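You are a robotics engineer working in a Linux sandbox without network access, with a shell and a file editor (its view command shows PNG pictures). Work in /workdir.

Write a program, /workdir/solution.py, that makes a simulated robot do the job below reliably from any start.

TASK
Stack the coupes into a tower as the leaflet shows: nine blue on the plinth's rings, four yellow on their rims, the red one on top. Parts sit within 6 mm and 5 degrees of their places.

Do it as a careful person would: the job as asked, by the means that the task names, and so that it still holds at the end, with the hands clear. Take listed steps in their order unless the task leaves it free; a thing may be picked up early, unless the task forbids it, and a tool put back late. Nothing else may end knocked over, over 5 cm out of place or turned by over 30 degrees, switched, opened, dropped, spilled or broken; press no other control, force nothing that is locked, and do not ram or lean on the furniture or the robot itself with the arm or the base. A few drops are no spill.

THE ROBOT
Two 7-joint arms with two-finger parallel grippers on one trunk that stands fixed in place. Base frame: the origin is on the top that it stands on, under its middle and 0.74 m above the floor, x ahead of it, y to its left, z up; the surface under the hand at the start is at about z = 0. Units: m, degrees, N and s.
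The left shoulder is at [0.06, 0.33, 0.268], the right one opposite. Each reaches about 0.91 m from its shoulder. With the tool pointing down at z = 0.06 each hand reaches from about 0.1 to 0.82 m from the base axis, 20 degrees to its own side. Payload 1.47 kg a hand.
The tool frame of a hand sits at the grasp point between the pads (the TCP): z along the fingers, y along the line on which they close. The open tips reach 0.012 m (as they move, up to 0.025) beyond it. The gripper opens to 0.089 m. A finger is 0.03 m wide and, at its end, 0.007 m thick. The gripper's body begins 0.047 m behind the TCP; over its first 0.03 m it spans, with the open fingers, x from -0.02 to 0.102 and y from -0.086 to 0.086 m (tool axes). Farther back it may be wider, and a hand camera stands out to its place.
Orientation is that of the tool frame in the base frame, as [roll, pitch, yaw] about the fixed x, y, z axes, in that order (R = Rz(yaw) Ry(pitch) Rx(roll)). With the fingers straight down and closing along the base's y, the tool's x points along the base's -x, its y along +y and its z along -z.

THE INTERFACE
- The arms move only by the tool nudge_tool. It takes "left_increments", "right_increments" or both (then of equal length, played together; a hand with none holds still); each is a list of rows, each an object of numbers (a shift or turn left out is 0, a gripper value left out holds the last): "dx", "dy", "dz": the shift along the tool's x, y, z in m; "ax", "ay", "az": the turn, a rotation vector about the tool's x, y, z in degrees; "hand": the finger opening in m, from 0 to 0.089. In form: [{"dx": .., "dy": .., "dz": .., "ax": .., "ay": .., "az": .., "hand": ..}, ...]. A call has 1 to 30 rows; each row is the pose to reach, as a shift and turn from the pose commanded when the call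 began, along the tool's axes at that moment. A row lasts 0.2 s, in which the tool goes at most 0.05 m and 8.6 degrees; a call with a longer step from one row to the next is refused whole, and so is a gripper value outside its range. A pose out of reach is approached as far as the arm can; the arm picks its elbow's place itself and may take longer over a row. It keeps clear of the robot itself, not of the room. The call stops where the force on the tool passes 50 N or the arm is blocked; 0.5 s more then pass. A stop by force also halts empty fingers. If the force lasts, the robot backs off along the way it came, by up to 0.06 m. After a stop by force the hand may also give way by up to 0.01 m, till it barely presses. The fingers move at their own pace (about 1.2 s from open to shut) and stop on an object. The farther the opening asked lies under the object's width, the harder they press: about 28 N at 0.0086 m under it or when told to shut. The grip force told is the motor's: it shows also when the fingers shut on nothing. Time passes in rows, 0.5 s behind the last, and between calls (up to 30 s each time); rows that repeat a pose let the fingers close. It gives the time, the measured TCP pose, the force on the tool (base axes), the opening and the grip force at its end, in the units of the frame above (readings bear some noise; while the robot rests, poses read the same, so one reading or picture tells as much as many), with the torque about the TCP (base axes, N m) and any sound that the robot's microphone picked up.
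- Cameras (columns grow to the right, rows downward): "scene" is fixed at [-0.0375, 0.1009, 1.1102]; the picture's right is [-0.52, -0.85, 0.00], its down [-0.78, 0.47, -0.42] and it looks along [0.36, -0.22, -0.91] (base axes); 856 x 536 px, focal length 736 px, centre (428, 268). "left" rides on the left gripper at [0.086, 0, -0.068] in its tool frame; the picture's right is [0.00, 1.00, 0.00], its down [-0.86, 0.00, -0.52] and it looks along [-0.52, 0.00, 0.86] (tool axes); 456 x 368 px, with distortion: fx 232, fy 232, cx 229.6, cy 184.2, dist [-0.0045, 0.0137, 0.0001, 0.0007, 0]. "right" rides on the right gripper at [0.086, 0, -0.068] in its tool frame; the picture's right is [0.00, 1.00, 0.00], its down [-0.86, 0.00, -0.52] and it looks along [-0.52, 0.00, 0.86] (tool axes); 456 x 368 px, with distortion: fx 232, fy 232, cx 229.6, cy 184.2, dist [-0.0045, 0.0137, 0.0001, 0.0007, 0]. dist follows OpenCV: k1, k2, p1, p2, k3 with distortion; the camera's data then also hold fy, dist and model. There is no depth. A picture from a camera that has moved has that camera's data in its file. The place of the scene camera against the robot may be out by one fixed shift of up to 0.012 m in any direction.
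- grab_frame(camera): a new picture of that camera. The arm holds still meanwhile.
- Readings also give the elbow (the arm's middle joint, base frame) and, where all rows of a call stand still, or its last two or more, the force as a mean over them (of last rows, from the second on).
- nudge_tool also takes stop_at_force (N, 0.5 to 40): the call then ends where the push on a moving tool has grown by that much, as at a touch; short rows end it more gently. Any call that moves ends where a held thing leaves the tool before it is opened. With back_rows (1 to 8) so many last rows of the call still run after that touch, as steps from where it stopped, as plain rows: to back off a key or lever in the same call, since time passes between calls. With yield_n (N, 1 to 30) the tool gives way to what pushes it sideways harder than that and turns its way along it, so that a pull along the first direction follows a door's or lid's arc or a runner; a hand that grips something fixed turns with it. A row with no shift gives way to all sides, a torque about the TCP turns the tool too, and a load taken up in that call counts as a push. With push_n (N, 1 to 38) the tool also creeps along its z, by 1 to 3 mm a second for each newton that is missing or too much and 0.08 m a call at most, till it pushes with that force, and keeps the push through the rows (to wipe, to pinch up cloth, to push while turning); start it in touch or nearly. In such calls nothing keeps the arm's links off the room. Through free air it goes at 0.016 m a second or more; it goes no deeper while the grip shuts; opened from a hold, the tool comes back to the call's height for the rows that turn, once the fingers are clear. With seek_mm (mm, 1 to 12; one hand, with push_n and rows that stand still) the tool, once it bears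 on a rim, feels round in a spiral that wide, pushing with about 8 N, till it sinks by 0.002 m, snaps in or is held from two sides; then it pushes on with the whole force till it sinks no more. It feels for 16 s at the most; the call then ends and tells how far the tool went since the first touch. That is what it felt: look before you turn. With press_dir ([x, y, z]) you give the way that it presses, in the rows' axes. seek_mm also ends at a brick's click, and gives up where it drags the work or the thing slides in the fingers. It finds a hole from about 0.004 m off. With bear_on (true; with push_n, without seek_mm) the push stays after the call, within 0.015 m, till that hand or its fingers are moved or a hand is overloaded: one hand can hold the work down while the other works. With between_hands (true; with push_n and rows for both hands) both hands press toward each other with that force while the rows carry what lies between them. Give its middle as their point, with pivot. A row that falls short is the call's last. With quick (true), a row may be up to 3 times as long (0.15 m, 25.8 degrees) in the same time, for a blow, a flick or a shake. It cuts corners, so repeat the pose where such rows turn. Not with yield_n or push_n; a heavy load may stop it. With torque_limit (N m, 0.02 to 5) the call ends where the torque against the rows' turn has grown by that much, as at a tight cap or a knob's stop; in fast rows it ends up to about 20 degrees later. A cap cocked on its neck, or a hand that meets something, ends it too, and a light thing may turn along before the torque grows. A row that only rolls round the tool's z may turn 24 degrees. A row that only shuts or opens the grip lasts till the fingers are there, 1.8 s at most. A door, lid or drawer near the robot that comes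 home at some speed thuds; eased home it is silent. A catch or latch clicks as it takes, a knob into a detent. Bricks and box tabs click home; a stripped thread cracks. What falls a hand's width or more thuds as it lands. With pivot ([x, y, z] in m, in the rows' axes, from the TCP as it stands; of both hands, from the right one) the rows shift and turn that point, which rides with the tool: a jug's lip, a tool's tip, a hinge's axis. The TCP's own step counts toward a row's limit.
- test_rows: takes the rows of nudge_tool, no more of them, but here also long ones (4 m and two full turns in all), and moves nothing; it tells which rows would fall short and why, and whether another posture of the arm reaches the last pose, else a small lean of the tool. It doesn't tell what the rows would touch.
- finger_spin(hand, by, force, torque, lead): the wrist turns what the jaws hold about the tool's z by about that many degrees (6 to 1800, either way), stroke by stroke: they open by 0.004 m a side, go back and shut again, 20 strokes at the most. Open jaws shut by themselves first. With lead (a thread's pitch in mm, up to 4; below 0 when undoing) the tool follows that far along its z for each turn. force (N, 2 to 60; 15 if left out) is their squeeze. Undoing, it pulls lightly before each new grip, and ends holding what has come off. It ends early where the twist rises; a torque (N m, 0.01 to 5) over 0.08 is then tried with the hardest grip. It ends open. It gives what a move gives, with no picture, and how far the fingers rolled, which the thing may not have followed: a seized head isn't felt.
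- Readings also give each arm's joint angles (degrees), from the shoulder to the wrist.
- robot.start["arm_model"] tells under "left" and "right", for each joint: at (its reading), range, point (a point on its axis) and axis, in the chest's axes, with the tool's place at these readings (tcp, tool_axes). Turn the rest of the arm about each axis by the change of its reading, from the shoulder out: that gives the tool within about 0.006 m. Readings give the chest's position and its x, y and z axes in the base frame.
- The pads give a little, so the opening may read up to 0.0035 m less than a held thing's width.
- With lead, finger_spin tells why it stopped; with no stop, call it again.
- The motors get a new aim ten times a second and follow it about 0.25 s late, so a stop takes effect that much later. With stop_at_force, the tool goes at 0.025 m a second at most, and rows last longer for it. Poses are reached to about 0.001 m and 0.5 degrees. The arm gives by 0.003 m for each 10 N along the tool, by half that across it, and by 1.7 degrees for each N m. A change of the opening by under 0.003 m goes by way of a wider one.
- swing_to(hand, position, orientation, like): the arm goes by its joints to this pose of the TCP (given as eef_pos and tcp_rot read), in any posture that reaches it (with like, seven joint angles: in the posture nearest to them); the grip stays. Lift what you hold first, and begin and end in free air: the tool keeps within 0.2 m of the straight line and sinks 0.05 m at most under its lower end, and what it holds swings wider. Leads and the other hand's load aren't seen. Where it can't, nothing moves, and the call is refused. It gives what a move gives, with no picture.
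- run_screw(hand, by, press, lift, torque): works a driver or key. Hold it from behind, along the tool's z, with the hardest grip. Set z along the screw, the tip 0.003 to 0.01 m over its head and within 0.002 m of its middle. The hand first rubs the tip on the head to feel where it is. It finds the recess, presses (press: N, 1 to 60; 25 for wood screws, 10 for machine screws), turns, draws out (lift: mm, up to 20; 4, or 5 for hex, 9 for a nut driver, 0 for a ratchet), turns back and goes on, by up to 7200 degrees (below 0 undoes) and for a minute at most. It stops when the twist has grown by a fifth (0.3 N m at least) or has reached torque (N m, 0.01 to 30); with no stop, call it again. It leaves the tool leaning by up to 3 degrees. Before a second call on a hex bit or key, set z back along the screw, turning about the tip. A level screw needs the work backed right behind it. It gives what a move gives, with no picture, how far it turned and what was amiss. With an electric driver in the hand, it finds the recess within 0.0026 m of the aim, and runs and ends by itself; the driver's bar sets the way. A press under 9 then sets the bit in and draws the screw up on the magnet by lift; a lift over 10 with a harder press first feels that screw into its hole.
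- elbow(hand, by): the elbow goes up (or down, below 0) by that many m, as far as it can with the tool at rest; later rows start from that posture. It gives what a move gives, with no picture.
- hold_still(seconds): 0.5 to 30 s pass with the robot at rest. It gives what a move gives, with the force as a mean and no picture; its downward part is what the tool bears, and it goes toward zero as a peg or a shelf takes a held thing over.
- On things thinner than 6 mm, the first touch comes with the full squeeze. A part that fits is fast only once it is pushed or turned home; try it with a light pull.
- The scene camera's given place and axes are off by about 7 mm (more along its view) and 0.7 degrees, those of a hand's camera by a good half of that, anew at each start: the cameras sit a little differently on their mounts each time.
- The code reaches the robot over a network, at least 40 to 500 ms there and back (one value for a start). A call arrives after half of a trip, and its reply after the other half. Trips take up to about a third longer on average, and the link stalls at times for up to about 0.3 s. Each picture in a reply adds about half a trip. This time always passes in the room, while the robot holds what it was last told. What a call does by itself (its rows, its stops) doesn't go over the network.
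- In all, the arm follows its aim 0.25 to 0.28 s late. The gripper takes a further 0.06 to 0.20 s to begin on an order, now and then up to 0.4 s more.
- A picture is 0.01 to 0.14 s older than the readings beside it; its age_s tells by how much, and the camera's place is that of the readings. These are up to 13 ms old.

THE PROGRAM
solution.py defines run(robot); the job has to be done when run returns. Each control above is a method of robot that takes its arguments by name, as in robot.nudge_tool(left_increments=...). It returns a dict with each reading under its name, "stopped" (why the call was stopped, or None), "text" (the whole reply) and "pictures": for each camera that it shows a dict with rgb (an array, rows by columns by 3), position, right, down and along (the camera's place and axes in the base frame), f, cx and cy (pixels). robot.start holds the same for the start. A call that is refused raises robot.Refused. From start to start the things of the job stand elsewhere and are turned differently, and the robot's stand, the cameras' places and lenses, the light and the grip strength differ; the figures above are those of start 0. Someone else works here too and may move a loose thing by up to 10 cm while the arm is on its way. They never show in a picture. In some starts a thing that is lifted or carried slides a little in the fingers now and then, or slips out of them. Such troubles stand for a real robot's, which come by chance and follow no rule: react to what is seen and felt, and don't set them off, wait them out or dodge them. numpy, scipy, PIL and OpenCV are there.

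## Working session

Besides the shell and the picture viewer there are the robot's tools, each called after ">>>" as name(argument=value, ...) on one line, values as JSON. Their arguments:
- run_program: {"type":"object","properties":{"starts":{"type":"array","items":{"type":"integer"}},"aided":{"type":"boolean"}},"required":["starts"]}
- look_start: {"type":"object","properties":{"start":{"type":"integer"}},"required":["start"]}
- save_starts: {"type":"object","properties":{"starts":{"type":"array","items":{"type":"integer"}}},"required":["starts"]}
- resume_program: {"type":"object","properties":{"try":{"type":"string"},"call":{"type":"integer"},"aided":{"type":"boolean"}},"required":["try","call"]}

Start 0 reads:
t: 0.0
left_eef_pos: [0.5174, 0.0407, 0.3383]
left_tcp_rot: [180.0, 0.0, -180.0]
left_wrist_force: [0.7, 0.1, 0.6]
left_wrist_torque: [0.0, -0.01, 0.0]
left_finger_gap: 0.0887
left_grip_force: 0.0
left_joint angles: [9.0, 14.3, 27.9, 82.7, -6.7, 84.6, -143.2]
left_elbow: [0.1698, 0.2851, 0.5397]
right_eef_pos: [0.4951, -0.4318, 0.2614]
right_tcp_rot: [180.0, 0.0, 180.0]
right_wrist_force: [0.5, -0.1, -0.4]
right_wrist_torque: [0.03, 0.0, -0.01]
right_finger_gap: 0.0886
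right_grip_force: 0.0
right_joint angles: [-56.2, -7.4, 41.0, 117.5, 5.2, 68.2, 162.7]
right_elbow: [0.0909, -0.314, 0.5627]
chest position: [-0.0001, 0.0, 0.2679]
chest axes: [[1.0, -0.0002, 0.0], [0.0002, 1.0, 0.0], [0.0, 0.0, 1.0]]
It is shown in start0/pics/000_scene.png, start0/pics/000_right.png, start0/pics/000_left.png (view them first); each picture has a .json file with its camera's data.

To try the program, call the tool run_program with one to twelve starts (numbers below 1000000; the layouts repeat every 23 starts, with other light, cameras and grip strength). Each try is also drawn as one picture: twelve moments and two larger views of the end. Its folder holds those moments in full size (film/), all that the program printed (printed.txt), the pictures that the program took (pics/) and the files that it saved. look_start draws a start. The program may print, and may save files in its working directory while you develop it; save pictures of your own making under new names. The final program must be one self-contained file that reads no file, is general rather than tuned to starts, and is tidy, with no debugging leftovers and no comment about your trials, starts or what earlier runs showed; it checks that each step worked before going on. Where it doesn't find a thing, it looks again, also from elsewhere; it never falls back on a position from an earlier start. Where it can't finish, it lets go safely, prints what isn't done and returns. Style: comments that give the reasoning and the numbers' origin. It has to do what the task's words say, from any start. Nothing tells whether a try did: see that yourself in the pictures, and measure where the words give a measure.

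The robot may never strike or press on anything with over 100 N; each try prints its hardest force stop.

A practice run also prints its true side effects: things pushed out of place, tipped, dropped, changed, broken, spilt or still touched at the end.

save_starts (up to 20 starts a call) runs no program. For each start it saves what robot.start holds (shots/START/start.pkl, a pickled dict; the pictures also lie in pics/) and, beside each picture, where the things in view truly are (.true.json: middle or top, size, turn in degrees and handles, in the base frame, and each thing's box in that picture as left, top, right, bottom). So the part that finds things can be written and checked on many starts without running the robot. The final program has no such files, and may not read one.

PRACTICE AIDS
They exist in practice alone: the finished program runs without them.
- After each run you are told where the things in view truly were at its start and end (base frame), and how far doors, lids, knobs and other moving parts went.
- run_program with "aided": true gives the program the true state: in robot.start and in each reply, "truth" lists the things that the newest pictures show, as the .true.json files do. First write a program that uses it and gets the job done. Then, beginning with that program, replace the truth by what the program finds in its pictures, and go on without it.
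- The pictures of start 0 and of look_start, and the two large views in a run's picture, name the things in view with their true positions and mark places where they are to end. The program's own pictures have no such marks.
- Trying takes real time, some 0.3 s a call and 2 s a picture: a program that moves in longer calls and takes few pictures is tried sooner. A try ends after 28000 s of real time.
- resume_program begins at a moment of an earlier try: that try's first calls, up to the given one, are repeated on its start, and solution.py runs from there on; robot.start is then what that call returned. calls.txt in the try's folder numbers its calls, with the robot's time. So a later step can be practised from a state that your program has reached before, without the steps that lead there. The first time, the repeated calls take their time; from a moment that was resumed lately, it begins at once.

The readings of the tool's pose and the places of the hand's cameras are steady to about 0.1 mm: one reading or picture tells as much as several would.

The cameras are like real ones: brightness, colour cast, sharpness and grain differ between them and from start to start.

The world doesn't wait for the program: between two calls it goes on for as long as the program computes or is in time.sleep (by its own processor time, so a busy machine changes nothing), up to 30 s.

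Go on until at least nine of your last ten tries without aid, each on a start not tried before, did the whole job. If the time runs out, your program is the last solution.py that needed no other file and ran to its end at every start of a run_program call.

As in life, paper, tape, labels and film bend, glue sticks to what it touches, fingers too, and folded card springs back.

```bash
cd /workdir; ls -laR . | head -50; cat start0/pics/*.json; nproc; python3 --version
```

```text
.:
total 16
drwxr-xr-x  4 agent agent 4096 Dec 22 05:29 .
drwxr-xr-x 22 root  root  4096 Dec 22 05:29 ..
drwxr-xr-x  2 agent agent 4096 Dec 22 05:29 pics
drwxr-xr-x  3 agent agent 4096 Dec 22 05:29 start0

./pics:
total 8
drwxr-xr-x 2 agent agent 4096 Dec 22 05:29 .
drwxr-xr-x 4 agent agent 4096 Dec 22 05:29 ..

./start0:
total 12
drwxr-xr-x 3 agent agent 4096 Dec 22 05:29 .
drwxr-xr-x 4 agent agent 4096 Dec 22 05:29 ..
drwxr-xr-x 2 agent agent 4096 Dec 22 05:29 pics

./start0/pics:
total 1040
drwxr-xr-x 2 agent agent   4096 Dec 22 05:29 .
drwxr-xr-x 3 agent agent   4096 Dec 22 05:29 ..
-rw-r--r-- 1 agent agent    270 Jan  1  1970 000_left.json
-rw-r--r-- 1 agent agent 208327 Jan  1  1970 000_left.png
-rw-r--r-- 1 agent agent    274 Jan  1  1970 000_right.json
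-rw-r--r-- 1 agent agent 215705 Jan  1  1970 000_right.png
-rw-r--r-- 1 agent agent    198 Jan  1  1970 000_scene.json
-rw-r--r-- 1 agent agent 615460 Jan  1  1970 000_scene.png
{"position": [0.4299, 0.0415, 0.4058], "right": [0.0004, 1.0, 0.001], "down": [0.8554, -0.0008, 0.518], "along": [0.518, 0.0006, -0.8554], "f": 232.0, "cx": 229.6, "cy": 184.2, "fy": 232.0, "dist": [-0.0045, 0.0137, 0.0001, 0.0007, 0], "model": "radial", "age_s": 0.113}{"position": [0.4081, -0.4315, 0.3287], "right": [0.0004, 1.0, 0.0011], "down": [0.8556, -0.0009, 0.5177], "along": [0.5177, 0.0007, -0.8556], "f": 232.0, "cx": 229.6, "cy": 184.2, "fy": 232.0, "dist": [-0.0045, 0.0137, 0.0001, 0.0007, 0], "model": "radial", "age_s": 0.119}{"position": [-0.0375, 0.1009, 1.1102], "right": [-0.5219, -0.853, 0.0], "down": [-0.775, 0.4741, -0.4179], "along": [0.3565, -0.2181, -0.9085], "f": 736.3, "cx": 428.0, "cy": 268.0, "age_s": 0.119}2
Python 3.13.15
```

View /workdir/start0/pics/000_scene.png

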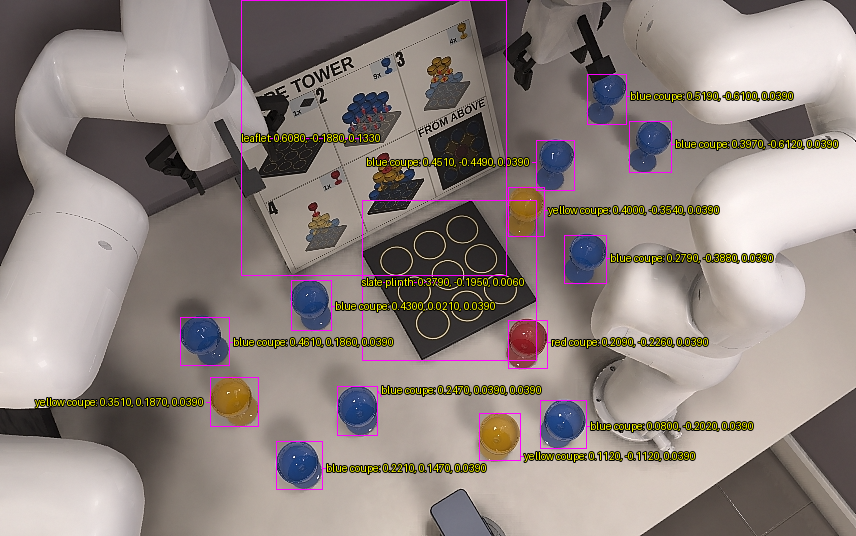

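View /workdir/start0/pics/000_right.png

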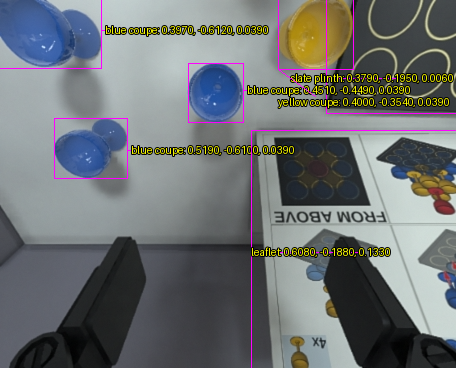

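View /workdir/start0/pics/000_left.png

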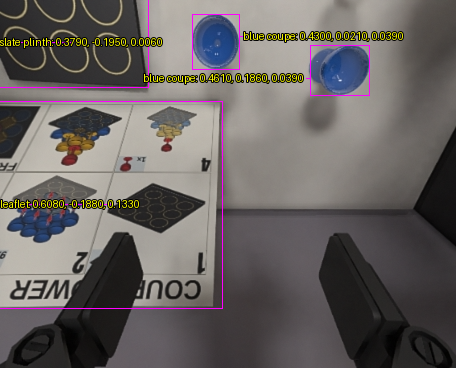

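>>> save_starts(starts=[0,1,2,3,4,5,6,7,8,9,10,11])

```text
shots/0: start.pkl, pics/000_scene.true.json, pics/000_right.true.json, pics/000_left.true.json
shots/1: start.pkl, pics/000_scene.true.json, pics/000_right.true.json, pics/000_left.true.json
shots/2: start.pkl, pics/000_scene.true.json, pics/000_right.true.json, pics/000_left.true.json
shots/3: start.pkl, pics/000_scene.true.json, pics/000_right.true.json, pics/000_left.true.json
shots/4: start.pkl, pics/000_scene.true.json, pics/000_right.true.json, pics/000_left.true.json
shots/5: start.pkl, pics/000_scene.true.json, pics/000_right.true.json, pics/000_left.true.json
shots/6: start.pkl, pics/000_scene.true.json, pics/000_right.true.json, pics/000_left.true.json
shots/7: start.pkl, pics/000_scene.true.json, pics/000_right.true.json, pics/000_left.true.json
shots/8: start.pkl, pics/000_scene.true.json, pics/000_right.true.json, pics/000_left.true.json
shots/9: start.pkl, pics/000_scene.true.json, pics/000_right.true.json, pics/000_left.true.json
shots/10: start.pkl, pics/000_scene.true.json, pics/000_right.true.json, pics/000_left.true.json
shots/11: start.pkl, pics/000_scene.true.json, pics/000_right.true.json, pics/000_left.true.json
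```

>>> look_start(start=1)

```text
t: 0.0
left_eef_pos: [0.5231, -0.0089, 0.2529]
left_tcp_rot: [-180.0, 0.0, 180.0]
left_wrist_force: [-0.4, 0.6, 0.3]
left_wrist_torque: [0.0, 0.02, -0.01]
left_finger_gap: 0.0889
left_grip_force: 0.1
left_joint angles: [19.1, 20.7, 21.0, 87.5, -7.6, 73.3, -138.9]
left_elbow: [0.1968, 0.2651, 0.5245]
right_eef_pos: [0.0681, -0.7301, 0.3468]
right_tcp_rot: [180.0, 0.0, -180.0]
right_wrist_force: [0.4, 0.4, -1.1]
right_wrist_torque: [-0.01, 0.0, -0.02]
right_finger_gap: 0.0886
right_grip_force: 0.1
right_joint angles: [-86.8, -15.1, -1.7, 113.0, -0.5, 82.0, 91.6]
right_elbow: [0.0567, -0.3065, 0.5668]
chest position: [0.0, -0.0002, 0.2678]
chest axes: [[1.0, -0.0002, 0.0], [0.0002, 1.0, 0.0], [0.0, 0.0, 1.0]]
pictures: runs/002_start1/pics/000_scene.png, runs/002_start1/pics/000_right.png, runs/002_start1/pics/000_left.png
```

```bash
cd /workdir; cat shots/0/pics/000_scene.true.json; echo; python3 -c "
import pickle
d=pickle.load(open('shots/0/start.pkl','rb'))
for k,v in d.items():
    if k=='pictures':
        for c,p in v.items(): print(c,{a:(b.shape if hasattr(b,'shape') and a=='rgb' else b) for a,b in p.items()})
    else: print(k,repr(v))
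"
```

```text
{"time_s": 0.0, "things": [{"name": "slate plinth", "centre": [0.379, -0.195, 0.006], "size": [0.21, 0.21, 0.012], "yaw": -2.0, "tilt": 0, "foot_top_z": [0.0, 0.012], "box": [362, 200, 536, 360]}, {"name": "blue coupe", "centre": [0.221, 0.147, 0.039], "size": [0.056, 0.056, 0.078], "yaw": -99.0, "tilt": 0, "foot_top_z": [0.0, 0.078], "box": [276, 441, 322, 489]}, {"name": "blue coupe", "centre": [0.279, -0.388, 0.039], "size": [0.056, 0.056, 0.078], "yaw": -149.0, "tilt": 0, "foot_top_z": [0.0, 0.078], "box": [564, 235, 606, 283]}, {"name": "blue coupe", "centre": [0.519, -0.61, 0.039], "size": [0.056, 0.056, 0.078], "yaw": 161.0, "tilt": 0, "foot_top_z": [0.0, 0.078], "box": [587, 74, 626, 124]}, {"name": "blue coupe", "centre": [0.247, 0.039, 0.039], "size": [0.056, 0.056, 0.078], "yaw": 114.0, "tilt": 0, "foot_top_z": [0.0, 0.078], "box": [337, 386, 377, 435]}, {"name": "blue coupe", "centre": [0.451, -0.449, 0.039], "size": [0.056, 0.056, 0.078], "yaw": -106.0, "tilt": 0, "foot_top_z": [0.0, 0.078], "box": [536, 140, 574, 190]}, {"name": "blue coupe", "centre": [0.461, 0.186, 0.039], "size": [0.056, 0.056, 0.078], "yaw": 1.0, "tilt": 0, "foot_top_z": [0.0, 0.078], "box": [180, 317, 229, 365]}, {"name": "blue coupe", "centre": [0.397, -0.612, 0.039], "size": [0.056, 0.056, 0.078], "yaw": 76.0, "tilt": 0, "foot_top_z": [0.0, 0.078], "box": [629, 121, 671, 172]}, {"name": "blue coupe", "centre": [0.43, 0.021, 0.039], "size": [0.056, 0.056, 0.078], "yaw": -46.0, "tilt": 0, "foot_top_z": [0.0, 0.078], "box": [291, 280, 331, 330]}, {"name": "blue coupe", "centre": [0.08, -0.202, 0.039], "size": [0.056, 0.056, 0.078], "yaw": 173.0, "tilt": 0, "foot_top_z": [0.0, 0.078], "box": [540, 400, 586, 448]}, {"name": "yellow coupe", "centre": [0.112, -0.112, 0.039],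 "size": [0.056, 0.056, 0.078], "yaw": -83.0, "tilt": 0, "foot_top_z": [0.0, 0.078], "box": [479, 413, 520, 460]}, {"name": "yellow coupe", "centre": [0.351, 0.187, 0.039], "size": [0.056, 0.056, 0.078], "yaw": -130.0, "tilt": 0, "foot_top_z": [0.0, 0.078], "box": [210, 377, 258, 426]}, {"name": "yellow coupe", "centre": [0.4, -0.354, 0.039], "size": [0.056, 0.056, 0.078], "yaw": -172.0, "tilt": 0, "foot_top_z": [0.0, 0.078], "box": [508, 187, 544, 236]}, {"name": "red coupe", "centre": [0.209, -0.226, 0.039], "size": [0.056, 0.056, 0.078], "yaw": -87.0, "tilt": 0, "foot_top_z": [0.0, 0.078], "box": [508, 320, 547, 368]}, {"name": "leaflet", "centre": [0.608, -0.188, 0.133], "size": [0.42, 0.193, 0.265], "yaw": -90.0, "tilt": 0, "foot_top_z": [0.0, 0.265], "box": [241, 0, 506, 275]}]}
stopped None
text 't: 0.0\nleft_eef_pos: [0.5174, 0.0407, 0.3383]\nleft_tcp_rot: [180.0, 0.0, -180.0]\nleft_wrist_force: [0.7, 0.1, 0.6]\nleft_wrist_torque: [0.0, -0.01, 0.0]\nleft_finger_gap: 0.0887\nleft_grip_force: 0.0\nleft_joint angles: [9.0, 14.3, 27.9, 82.7, -6.7, 84.6, -143.2]\nleft_elbow: [0.1698, 0.2851, 0.5397]\nright_eef_pos: [0.4951, -0.4318, 0.2614]\nright_tcp_rot: [180.0, 0.0, 180.0]\nright_wrist_force: [0.5, -0.1, -0.4]\nright_wrist_torque: [0.03, 0.0, -0.01]\nright_finger_gap: 0.0886\nright_grip_force: 0.0\nright_joint angles: [-56.2, -7.4, 41.0, 117.5, 5.2, 68.2, 162.7]\nright_elbow: [0.0909, -0.314, 0.5627]\nchest position: [-0.0001, 0.0, 0.2679]\nchest axes: [[1.0, -0.0002, 0.0], [0.0002, 1.0, 0.0], [0.0, 0.0, 1.0]]'
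t 0.0
left_eef_pos [0.5174, 0.0407, 0.3383]
left_tcp_rot [180.0, 0.0, -180.0]
left_wrist_force [0.7, 0.1, 0.6]
left_wrist_torque [0.0, -0.01, 0.0]
left_finger_gap 0.0887
left_grip_force 0.0
left_joint angles [9.0, 14.3, 27.9, 82.7, -6.7, 84.6, -143.2]
left_elbow [0.1698, 0.2851, 0.5397]
right_eef_pos [0.4951, -0.4318, 0.2614]
right_tcp_rot [180.0, 0.0, 180.0]
right_wrist_force [0.5, -0.1, -0.4]
right_wrist_torque [0.03, 0.0, -0.01]
right_finger_gap 0.0886
right_grip_force 0.0
right_joint angles [-56.2, -7.4, 41.0, 117.5, 5.2, 68.2, 162.7]
right_elbow [0.0909, -0.314, 0.5627]
chest position [-0.0001, 0.0, 0.2679]
chest axes [[1.0, -0.0002, 0.0], [0.0002, 1.0, 0.0], [0.0, 0.0, 1.0]]
scene {'position': array([-0.0375,  0.1009,  1.1102]), 'right': array([-0.5219, -0.853 ,  0.    ]), 'down': array([-0.775 ,  0.4741, -0.4179]), 'along': array([ 0.3565, -0.2181, -0.9085]), 'f': 736.3, 'cx': 428.0, 'cy': 268.0, 'age_s': 0.119, 'rgb': (536, 856, 3)}
right {'position': array([ 0.4081, -0.4315,  0.3287]), 'right': array([4.0e-04, 1.0e+00, 1.1e-03]), 'down': array([ 0.8556, -0.0009,  0.5177]), 'along': array([ 5.177e-01,  7.000e-04, -8.556e-01]), 'f': 232.0, 'cx': 229.6, 'cy': 184.2, 'fy': 232.0, 'dist': array([-0.0045,  0.0137,  0.0001,  0.0007,  0.    ]), 'model': 'radial', 'age_s': 0.119, 'rgb': (368, 456, 3)}
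left {'position': array([0.4299, 0.0415, 0.4058]), 'right': array([4.e-04, 1.e+00, 1.e-03]), 'down': array([ 8.554e-01, -8.000e-04,  5.180e-01]), 'along': array([ 5.180e-01,  6.000e-04, -8.554e-01]), 'f': 232.0, 'cx': 229.6, 'cy': 184.2, 'fy': 232.0, 'dist': array([-0.0045,  0.0137,  0.0001,  0.0007,  0.    ]), 'model': 'radial', 'age_s': 0.113, 'rgb': (368, 456, 3)}
arm_model {'left': {'at': [8.99, 14.33, 27.89, 82.67, -6.68, 84.65, -143.25], 'range': [[-175.0, 175.0], [-116.0, 118.0], [-175.0, 175.0], [-3.0, 181.0], [-175.0, 175.0], [-95.0, 178.0], [-175.0, 175.0]], 'point': [[0.06, 0.33, 0.0], [0.06, 0.33, 0.0], [0.1316, 0.3187, 0.2839], [0.1722, 0.2874, 0.2724], [0.4565, 0.0862, 0.3171], [0.4565, 0.0862, 0.3171], [0.5174, 0.0407, 0.2201]], 'axis': [[0.0, 0.0, -1.0], [0.1563, 0.9877, 0.0], [-0.2444, 0.0387, -0.9689], [0.5857, 0.8022, -0.1157], [-0.7977, 0.5959, 0.0932], [0.5985, 0.8011, 0.0], [-0.0001, 0.0, 1.0]], 'slides': [False, False, False, False, False, False, False], 'tcp': [0.5174, 0.0407, 0.0703], 'tool_axes': [[-1.0, 0.0002, -0.0001], [0.0002, 1.0, 0.0], [0.0001, 0.0, -1.0]]}, 'right': {'at': [-56.15, -7.39, 40.97, 117.46, 5.2, 68.22, 162.66], 'range': [[-175.0, 175.0], [-116.0, 118.0], [-175.0, 175.0], [-3.0, 181.0], [-175.0, 175.0], [-95.0, 178.0], [-175.0, 175.0]], 'point': [[0.06, -0.33, 0.0], [0.06, -0.33, 0.0], [0.039, -0.2987, 0.2906], [0.0895, -0.3122, 0.2957], [0.4225, -0.4089, 0.2403], [0.4225, -0.4089, 0.2403], [0.495, -0.4316, 0.1433]], 'axis': [[0.0, 0.0, 1.0], [0.8305, 0.557, 0.0], [-0.0717, 0.1068, 0.9917], [0.2649, 0.9606, -0.0843], [0.8863, -0.277, -0.3711], [0.2983, 0.9545, -0.0001], [-0.0002, -0.0001, -1.0]], 'slides': [False, False, False, False, False, False, False], 'tcp': [0.495, -0.4316, -0.0065], 'tool_axes': [[-1.0, 0.0002, 0.0002],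 [0.0002, 1.0, -0.0001], [-0.0002, -0.0001, -1.0]]}}
```

View /workdir/runs/002_start1/pics/000_scene.png

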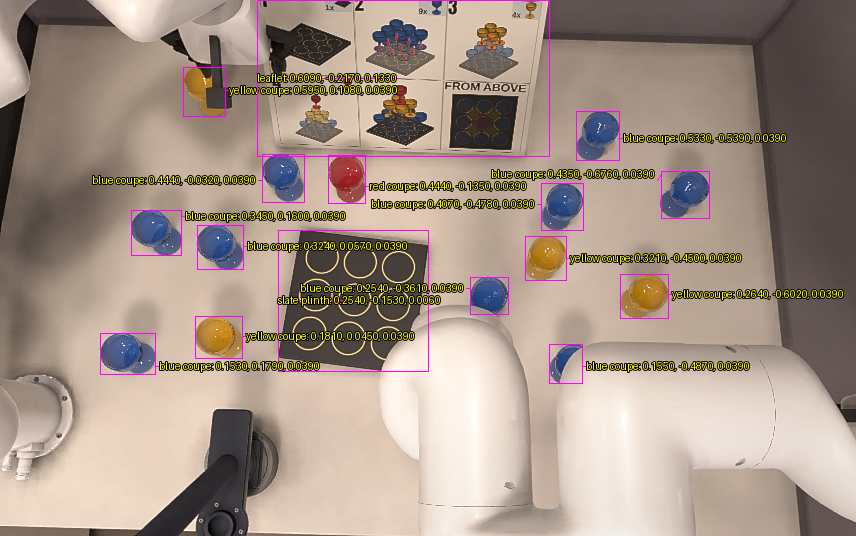

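>>> save_starts(starts=[12,13,14,15,16,17,18,19,20,21,22])

```text
shots/12: start.pkl, pics/000_scene.true.json, pics/000_right.true.json, pics/000_left.true.json
shots/13: start.pkl, pics/000_scene.true.json, pics/000_right.true.json, pics/000_left.true.json
shots/14: start.pkl, pics/000_scene.true.json, pics/000_right.true.json, pics/000_left.true.json
shots/15: start.pkl, pics/000_scene.true.json, pics/000_right.true.json, pics/000_left.true.json
shots/16: start.pkl, pics/000_scene.true.json, pics/000_right.true.json, pics/000_left.true.json
shots/17: start.pkl, pics/000_scene.true.json, pics/000_right.true.json, pics/000_left.true.json
shots/18: start.pkl, pics/000_scene.true.json, pics/000_right.true.json, pics/000_left.true.json
shots/19: start.pkl, pics/000_scene.true.json, pics/000_right.true.json, pics/000_left.true.json
shots/20: start.pkl, pics/000_scene.true.json, pics/000_right.true.json, pics/000_left.true.json
shots/21: start.pkl, pics/000_scene.true.json, pics/000_right.true.json, pics/000_left.true.json
shots/22: start.pkl, pics/000_scene.true.json, pics/000_right.true.json, pics/000_left.true.json
```

```bash
cd /workdir; mkdir -p dev; python3 -c "
import cv2,numpy as np,pickle
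for g in range(4):
    ims=[]
    for s in range(g*6,min(23,g*6+6)):
        d=pickle.load(open(f'shots/{s}/start.pkl','rb'))
        im=d['pictures']['scene']['rgb'][:,:,::-1].copy()
        cv2.putText(im,str(s),(10,40),0,1.3,(0,255,0),3)
        ims.append(im)
    while len(ims)<6: ims.append(np.zeros_like(ims[0]))
    cv2.imwrite(f'dev/m{g}.png',np.vstack([np.hstack(ims[i:i+2]) for i in (0,2,4)]))
for s in range(23):
    d=pickle.load(open(f'shots/{s}/start.pkl','rb'))
    p=d['pictures']
    print(s,p['scene']['position'],p['scene']['along'],p['scene']['f'],p['scene']['rgb'].shape,p['left']['f'],p['left']['rgb'].shape,d['left_eef_pos'],d['right_eef_pos'],d['left_tcp_rot'],d['right_tcp_rot'],d['arm_model']['left']['point'][0],d['arm_model']['right']['point'][0],d['chest position'])
"
```

```text
0 [-0.0375  0.1009  1.1102] [ 0.3565 -0.2181 -0.9085] 736.3 (536, 856, 3) 232.0 (368, 456, 3) [0.5174, 0.0407, 0.3383] [0.4951, -0.4318, 0.2614] [180.0, 0.0, -180.0] [180.0, 0.0, 180.0] [0.06, 0.33, 0.0] [0.06, -0.33, 0.0] [-0.0001, 0.0, 0.2679]
1 [ 0.0237 -0.2553  1.1202] [ 0.2419  0.0064 -0.9703] 708.2 (536, 856, 3) 232.0 (368, 456, 3) [0.5231, -0.0089, 0.2529] [0.0681, -0.7301, 0.3468] [-180.0, 0.0, 180.0] [180.0, 0.0, -180.0] [0.06, 0.33, 0.0] [0.06, -0.33, 0.0] [0.0, -0.0002, 0.2678]
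2 [0.0386 0.8319 0.6622] [ 0.3075 -0.7101 -0.6335] 736.3 (536, 856, 3) 232.0 (368, 456, 3) [0.3646, 0.1432, 0.3086] [0.4416, -0.1386, 0.2818] [-180.0, 0.0, -180.0] [180.0, 0.0, -180.0] [0.06, 0.33, 0.0] [0.06, -0.33, 0.0] [0.0, -0.0, 0.2681]
3 [-4.0000e-04  1.6500e-02  1.0097e+00] [ 0.3375 -0.1857 -0.9228] 544.2 (536, 856, 3) 232.0 (368, 456, 3) [0.3864, 0.0635, 0.3293] [0.3607, -0.29, 0.3257] [180.0, 0.0, -180.0] [-179.9, 0.1, -180.0] [0.06, 0.33, 0.0] [0.06, -0.33, 0.0] [-0.0001, 0.0002, 0.268]
4 [-0.0871  0.0043  0.7709] [ 0.4611  0.0271 -0.887 ] 395.9 (536, 856, 3) 232.0 (368, 456, 3) [0.3581, 0.1587, 0.3192] [0.3636, -0.1452, 0.3272] [-180.0, 0.0, -180.0] [-180.0, 0.0, -180.0] [0.06, 0.33, 0.0] [0.06, -0.33, 0.0] [0.0002, -0.0, 0.268]
5 [0.0414 0.2223 1.096 ] [ 0.1892 -0.1495 -0.9705] 719.6 (536, 856, 3) 232.0 (368, 456, 3) [0.3958, 0.3587, 0.3294] [0.4609, -0.0437, 0.2613] [180.0, 0.0, 180.0] [180.0, 0.0, -180.0] [0.06, 0.33, 0.0] [0.06, -0.33, 0.0] [-0.0002, -0.0001, 0.2681]
6 [ 0.0152 -0.0731  1.113 ] [ 0.1842  0.105  -0.9773] 524.2 (536, 856, 3) 232.0 (368, 456, 3) [0.4758, 0.4363, 0.3434] [0.3891, 0.0437, 0.3364] [-180.0, 0.0, 180.0] [-180.0, 0.0, 180.0] [0.06, 0.33, 0.0] [0.06, -0.33, 0.0] [0.0001, -0.0002, 0.268]
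7 [ 0.0085 -0.152   1.0765] [ 0.2839  0.1394 -0.9487] 736.3 (536, 856, 3) 232.0 (368, 456, 3) [0.358, 0.1587, 0.3259] [0.4497, -0.2105, 0.2603] [-180.0, 0.0, 180.0] [-180.0, 0.0, 179.9] [0.06, 0.33, 0.0] [0.06, -0.33, 0.0] [0.0, -0.0001, 0.2681]
8 [-0.1164 -0.1689  1.4608] [ 0.2289  0.0145 -0.9733] 736.3 (536, 856, 3) 232.0 (368, 456, 3) [0.4626, -0.0163, 0.302] [0.186, -0.71, 0.3445] [-180.0, 0.0, 180.0] [180.0, 0.0, 180.0] [0.06, 0.33, 0.0] [0.06, -0.33, 0.0] [0.0, 0.0, 0.2681]
9 [-0.0022  0.2055  1.0334] [ 0.2872 -0.2655 -0.9203] 581.6 (536, 856, 3) 232.0 (368, 456, 3) [0.449, 0.1126, 0.2828] [0.4282, -0.1752, 0.2561] [-180.0, 0.0, 180.0] [180.0, 0.0, 180.0] [0.06, 0.33, 0.0] [0.06, -0.33, 0.0] [-0.0002, 0.0, 0.2679]
10 [-0.0624 -0.0416  1.0554] [ 0.3018 -0.06   -0.9515] 649.2 (536, 856, 3) 232.0 (368, 456, 3) [0.3822, 0.0858, 0.3394] [0.4357, -0.3397, 0.2441] [180.0, 0.0, -180.0] [180.0, 0.0, 180.0] [0.06, 0.33, 0.0] [0.06, -0.33, 0.0] [0.0001, -0.0001, 0.2679]
11 [-0.1658 -0.171   1.4392] [ 0.2955 -0.0049 -0.9553] 736.3 (536, 856, 3) 232.0 (368, 456, 3) [0.3843, -0.0751, 0.3367] [0.1876, -0.7097, 0.2992] [-180.0, 0.0, -180.0] [-180.0, 0.0, 180.0] [0.06, 0.33, 0.0] [0.06, -0.33, 0.0] [0.0001, 0.0002, 0.2681]
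12 [0.1169 0.0718 0.9752] [ 0.1606 -0.181  -0.9703] 515.9 (536, 856, 3) 232.0 (368, 456, 3) [0.5262, -0.0211, 0.2702] [0.3866, -0.5268, 0.2987] [-180.0, 0.0, -180.0] [-180.0, 0.0, -180.0] [0.06, 0.33, 0.0] [0.06, -0.33, 0.0] [0.0001, -0.0001, 0.2682]
13 [-9.140e-02 -5.000e-04  7.672e-01] [ 0.4163 -0.003  -0.9092] 390.4 (536, 856, 3) 232.0 (368, 456, 3) [0.4626, 0.0087, 0.2663] [0.4374, -0.4463, 0.2639] [-180.0, 0.0, 180.0] [180.0, 0.0, -180.0] [0.06, 0.33, 0.0] [0.06, -0.33, 0.0] [-0.0002, -0.0, 0.2679]
14 [ 0.0367 -0.0702  1.1425] [ 0.1464 -0.0198 -0.989 ] 594.3 (536, 856, 3) 232.0 (368, 456, 3) [0.4629, -0.0019, 0.321] [0.5496, -0.33, 0.2161] [-180.0, 0.0, 180.0] [-180.0, 0.1, 179.9] [0.06, 0.33, 0.0] [0.06, -0.33, 0.0] [-0.0, -0.0, 0.2678]
15 [-0.2354 -0.1924  1.3801] [ 0.3578  0.1004 -0.9284] 736.3 (536, 856, 3) 232.0 (368, 456, 3) [0.4318, 0.1663, 0.2438] [0.3979, -0.2367, 0.3333] [180.0, 0.0, 180.0] [-180.0, 0.0, 180.0] [0.06, 0.33, 0.0] [0.06, -0.33, 0.0] [0.0001, 0.0, 0.2681]
16 [ 0.0174 -0.0246  1.1194] [ 0.1512  0.0238 -0.9882] 544.1 (536, 856, 3) 232.0 (368, 456, 3) [0.3733, 0.2734, 0.3433] [0.4527, -0.0957, 0.2599] [180.0, 0.0, 180.0] [-180.0, 0.0, -180.0] [0.06, 0.33, 0.0] [0.06, -0.33, 0.0] [-0.0003, 0.0, 0.2679]
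17 [-0.0415 -0.0643  1.0083] [ 0.276   0.0642 -0.959 ] 567.3 (536, 856, 3) 232.0 (368, 456, 3) [0.3753, 0.271, 0.3469] [0.4467, -0.1212, 0.2746] [180.0, 0.0, -180.0] [-180.0, 0.0, -180.0] [0.06, 0.33, 0.0] [0.06, -0.33, 0.0] [0.0001, -0.0, 0.2678]
18 [-0.1215  0.0555  1.0673] [ 0.3705 -0.0489 -0.9276] 736.3 (536, 856, 3) 232.0 (368, 456, 3) [0.464, 0.2651, 0.2436] [0.442, -0.1374, 0.2732] [180.0, 0.1, 180.0] [180.0, 0.0, -180.0] [0.06, 0.33, 0.0] [0.06, -0.33, 0.0] [0.0001, 0.0001, 0.2678]
19 [-0.0847 -0.0152  1.0697] [ 0.3447 -0.0074 -0.9387] 736.3 (536, 856, 3) 232.0 (368, 456, 3) [0.409, 0.2166, 0.2735] [0.4421, -0.1364, 0.2632] [-180.0, 0.0, -180.0] [-180.0, 0.0, 180.0] [0.06, 0.33, 0.0] [0.06, -0.33, 0.0] [0.0002, -0.0002, 0.2682]
20 [0.0285 0.1249 1.1536] [ 0.1859 -0.0233 -0.9823] 654.9 (536, 856, 3) 232.0 (368, 456, 3) [0.3959, 0.4434, 0.3366] [0.4621, -0.0272, 0.3168] [180.0, 0.0, 180.0] [180.0, 0.0, -180.0] [0.06, 0.33, 0.0] [0.06, -0.33, 0.0] [0.0001, 0.0001, 0.268]
21 [ 0.0113 -0.1821  1.1278] [ 0.2096  0.0448 -0.9768] 736.3 (536, 856, 3) 232.0 (368, 456, 3) [0.4602, -0.048, 0.2437] [0.1861, -0.7103, 0.3459] [180.0, 0.0, 180.0] [-180.0, 0.0, 180.0] [0.06, 0.33, 0.0] [0.06, -0.33, 0.0] [-0.0001, 0.0002, 0.268]
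22 [0.0235 0.0698 1.0476] [ 0.2659 -0.0627 -0.9619] 736.3 (536, 856, 3) 232.0 (368, 456, 3) [0.4033, 0.2268, 0.2741] [0.3707, -0.126, 0.3356] [-180.0, 0.0, 180.0] [-180.0, 0.0, -180.0] [0.06, 0.33, 0.0] [0.06, -0.33, 0.0] [-0.0, 0.0001, 0.2682]
```

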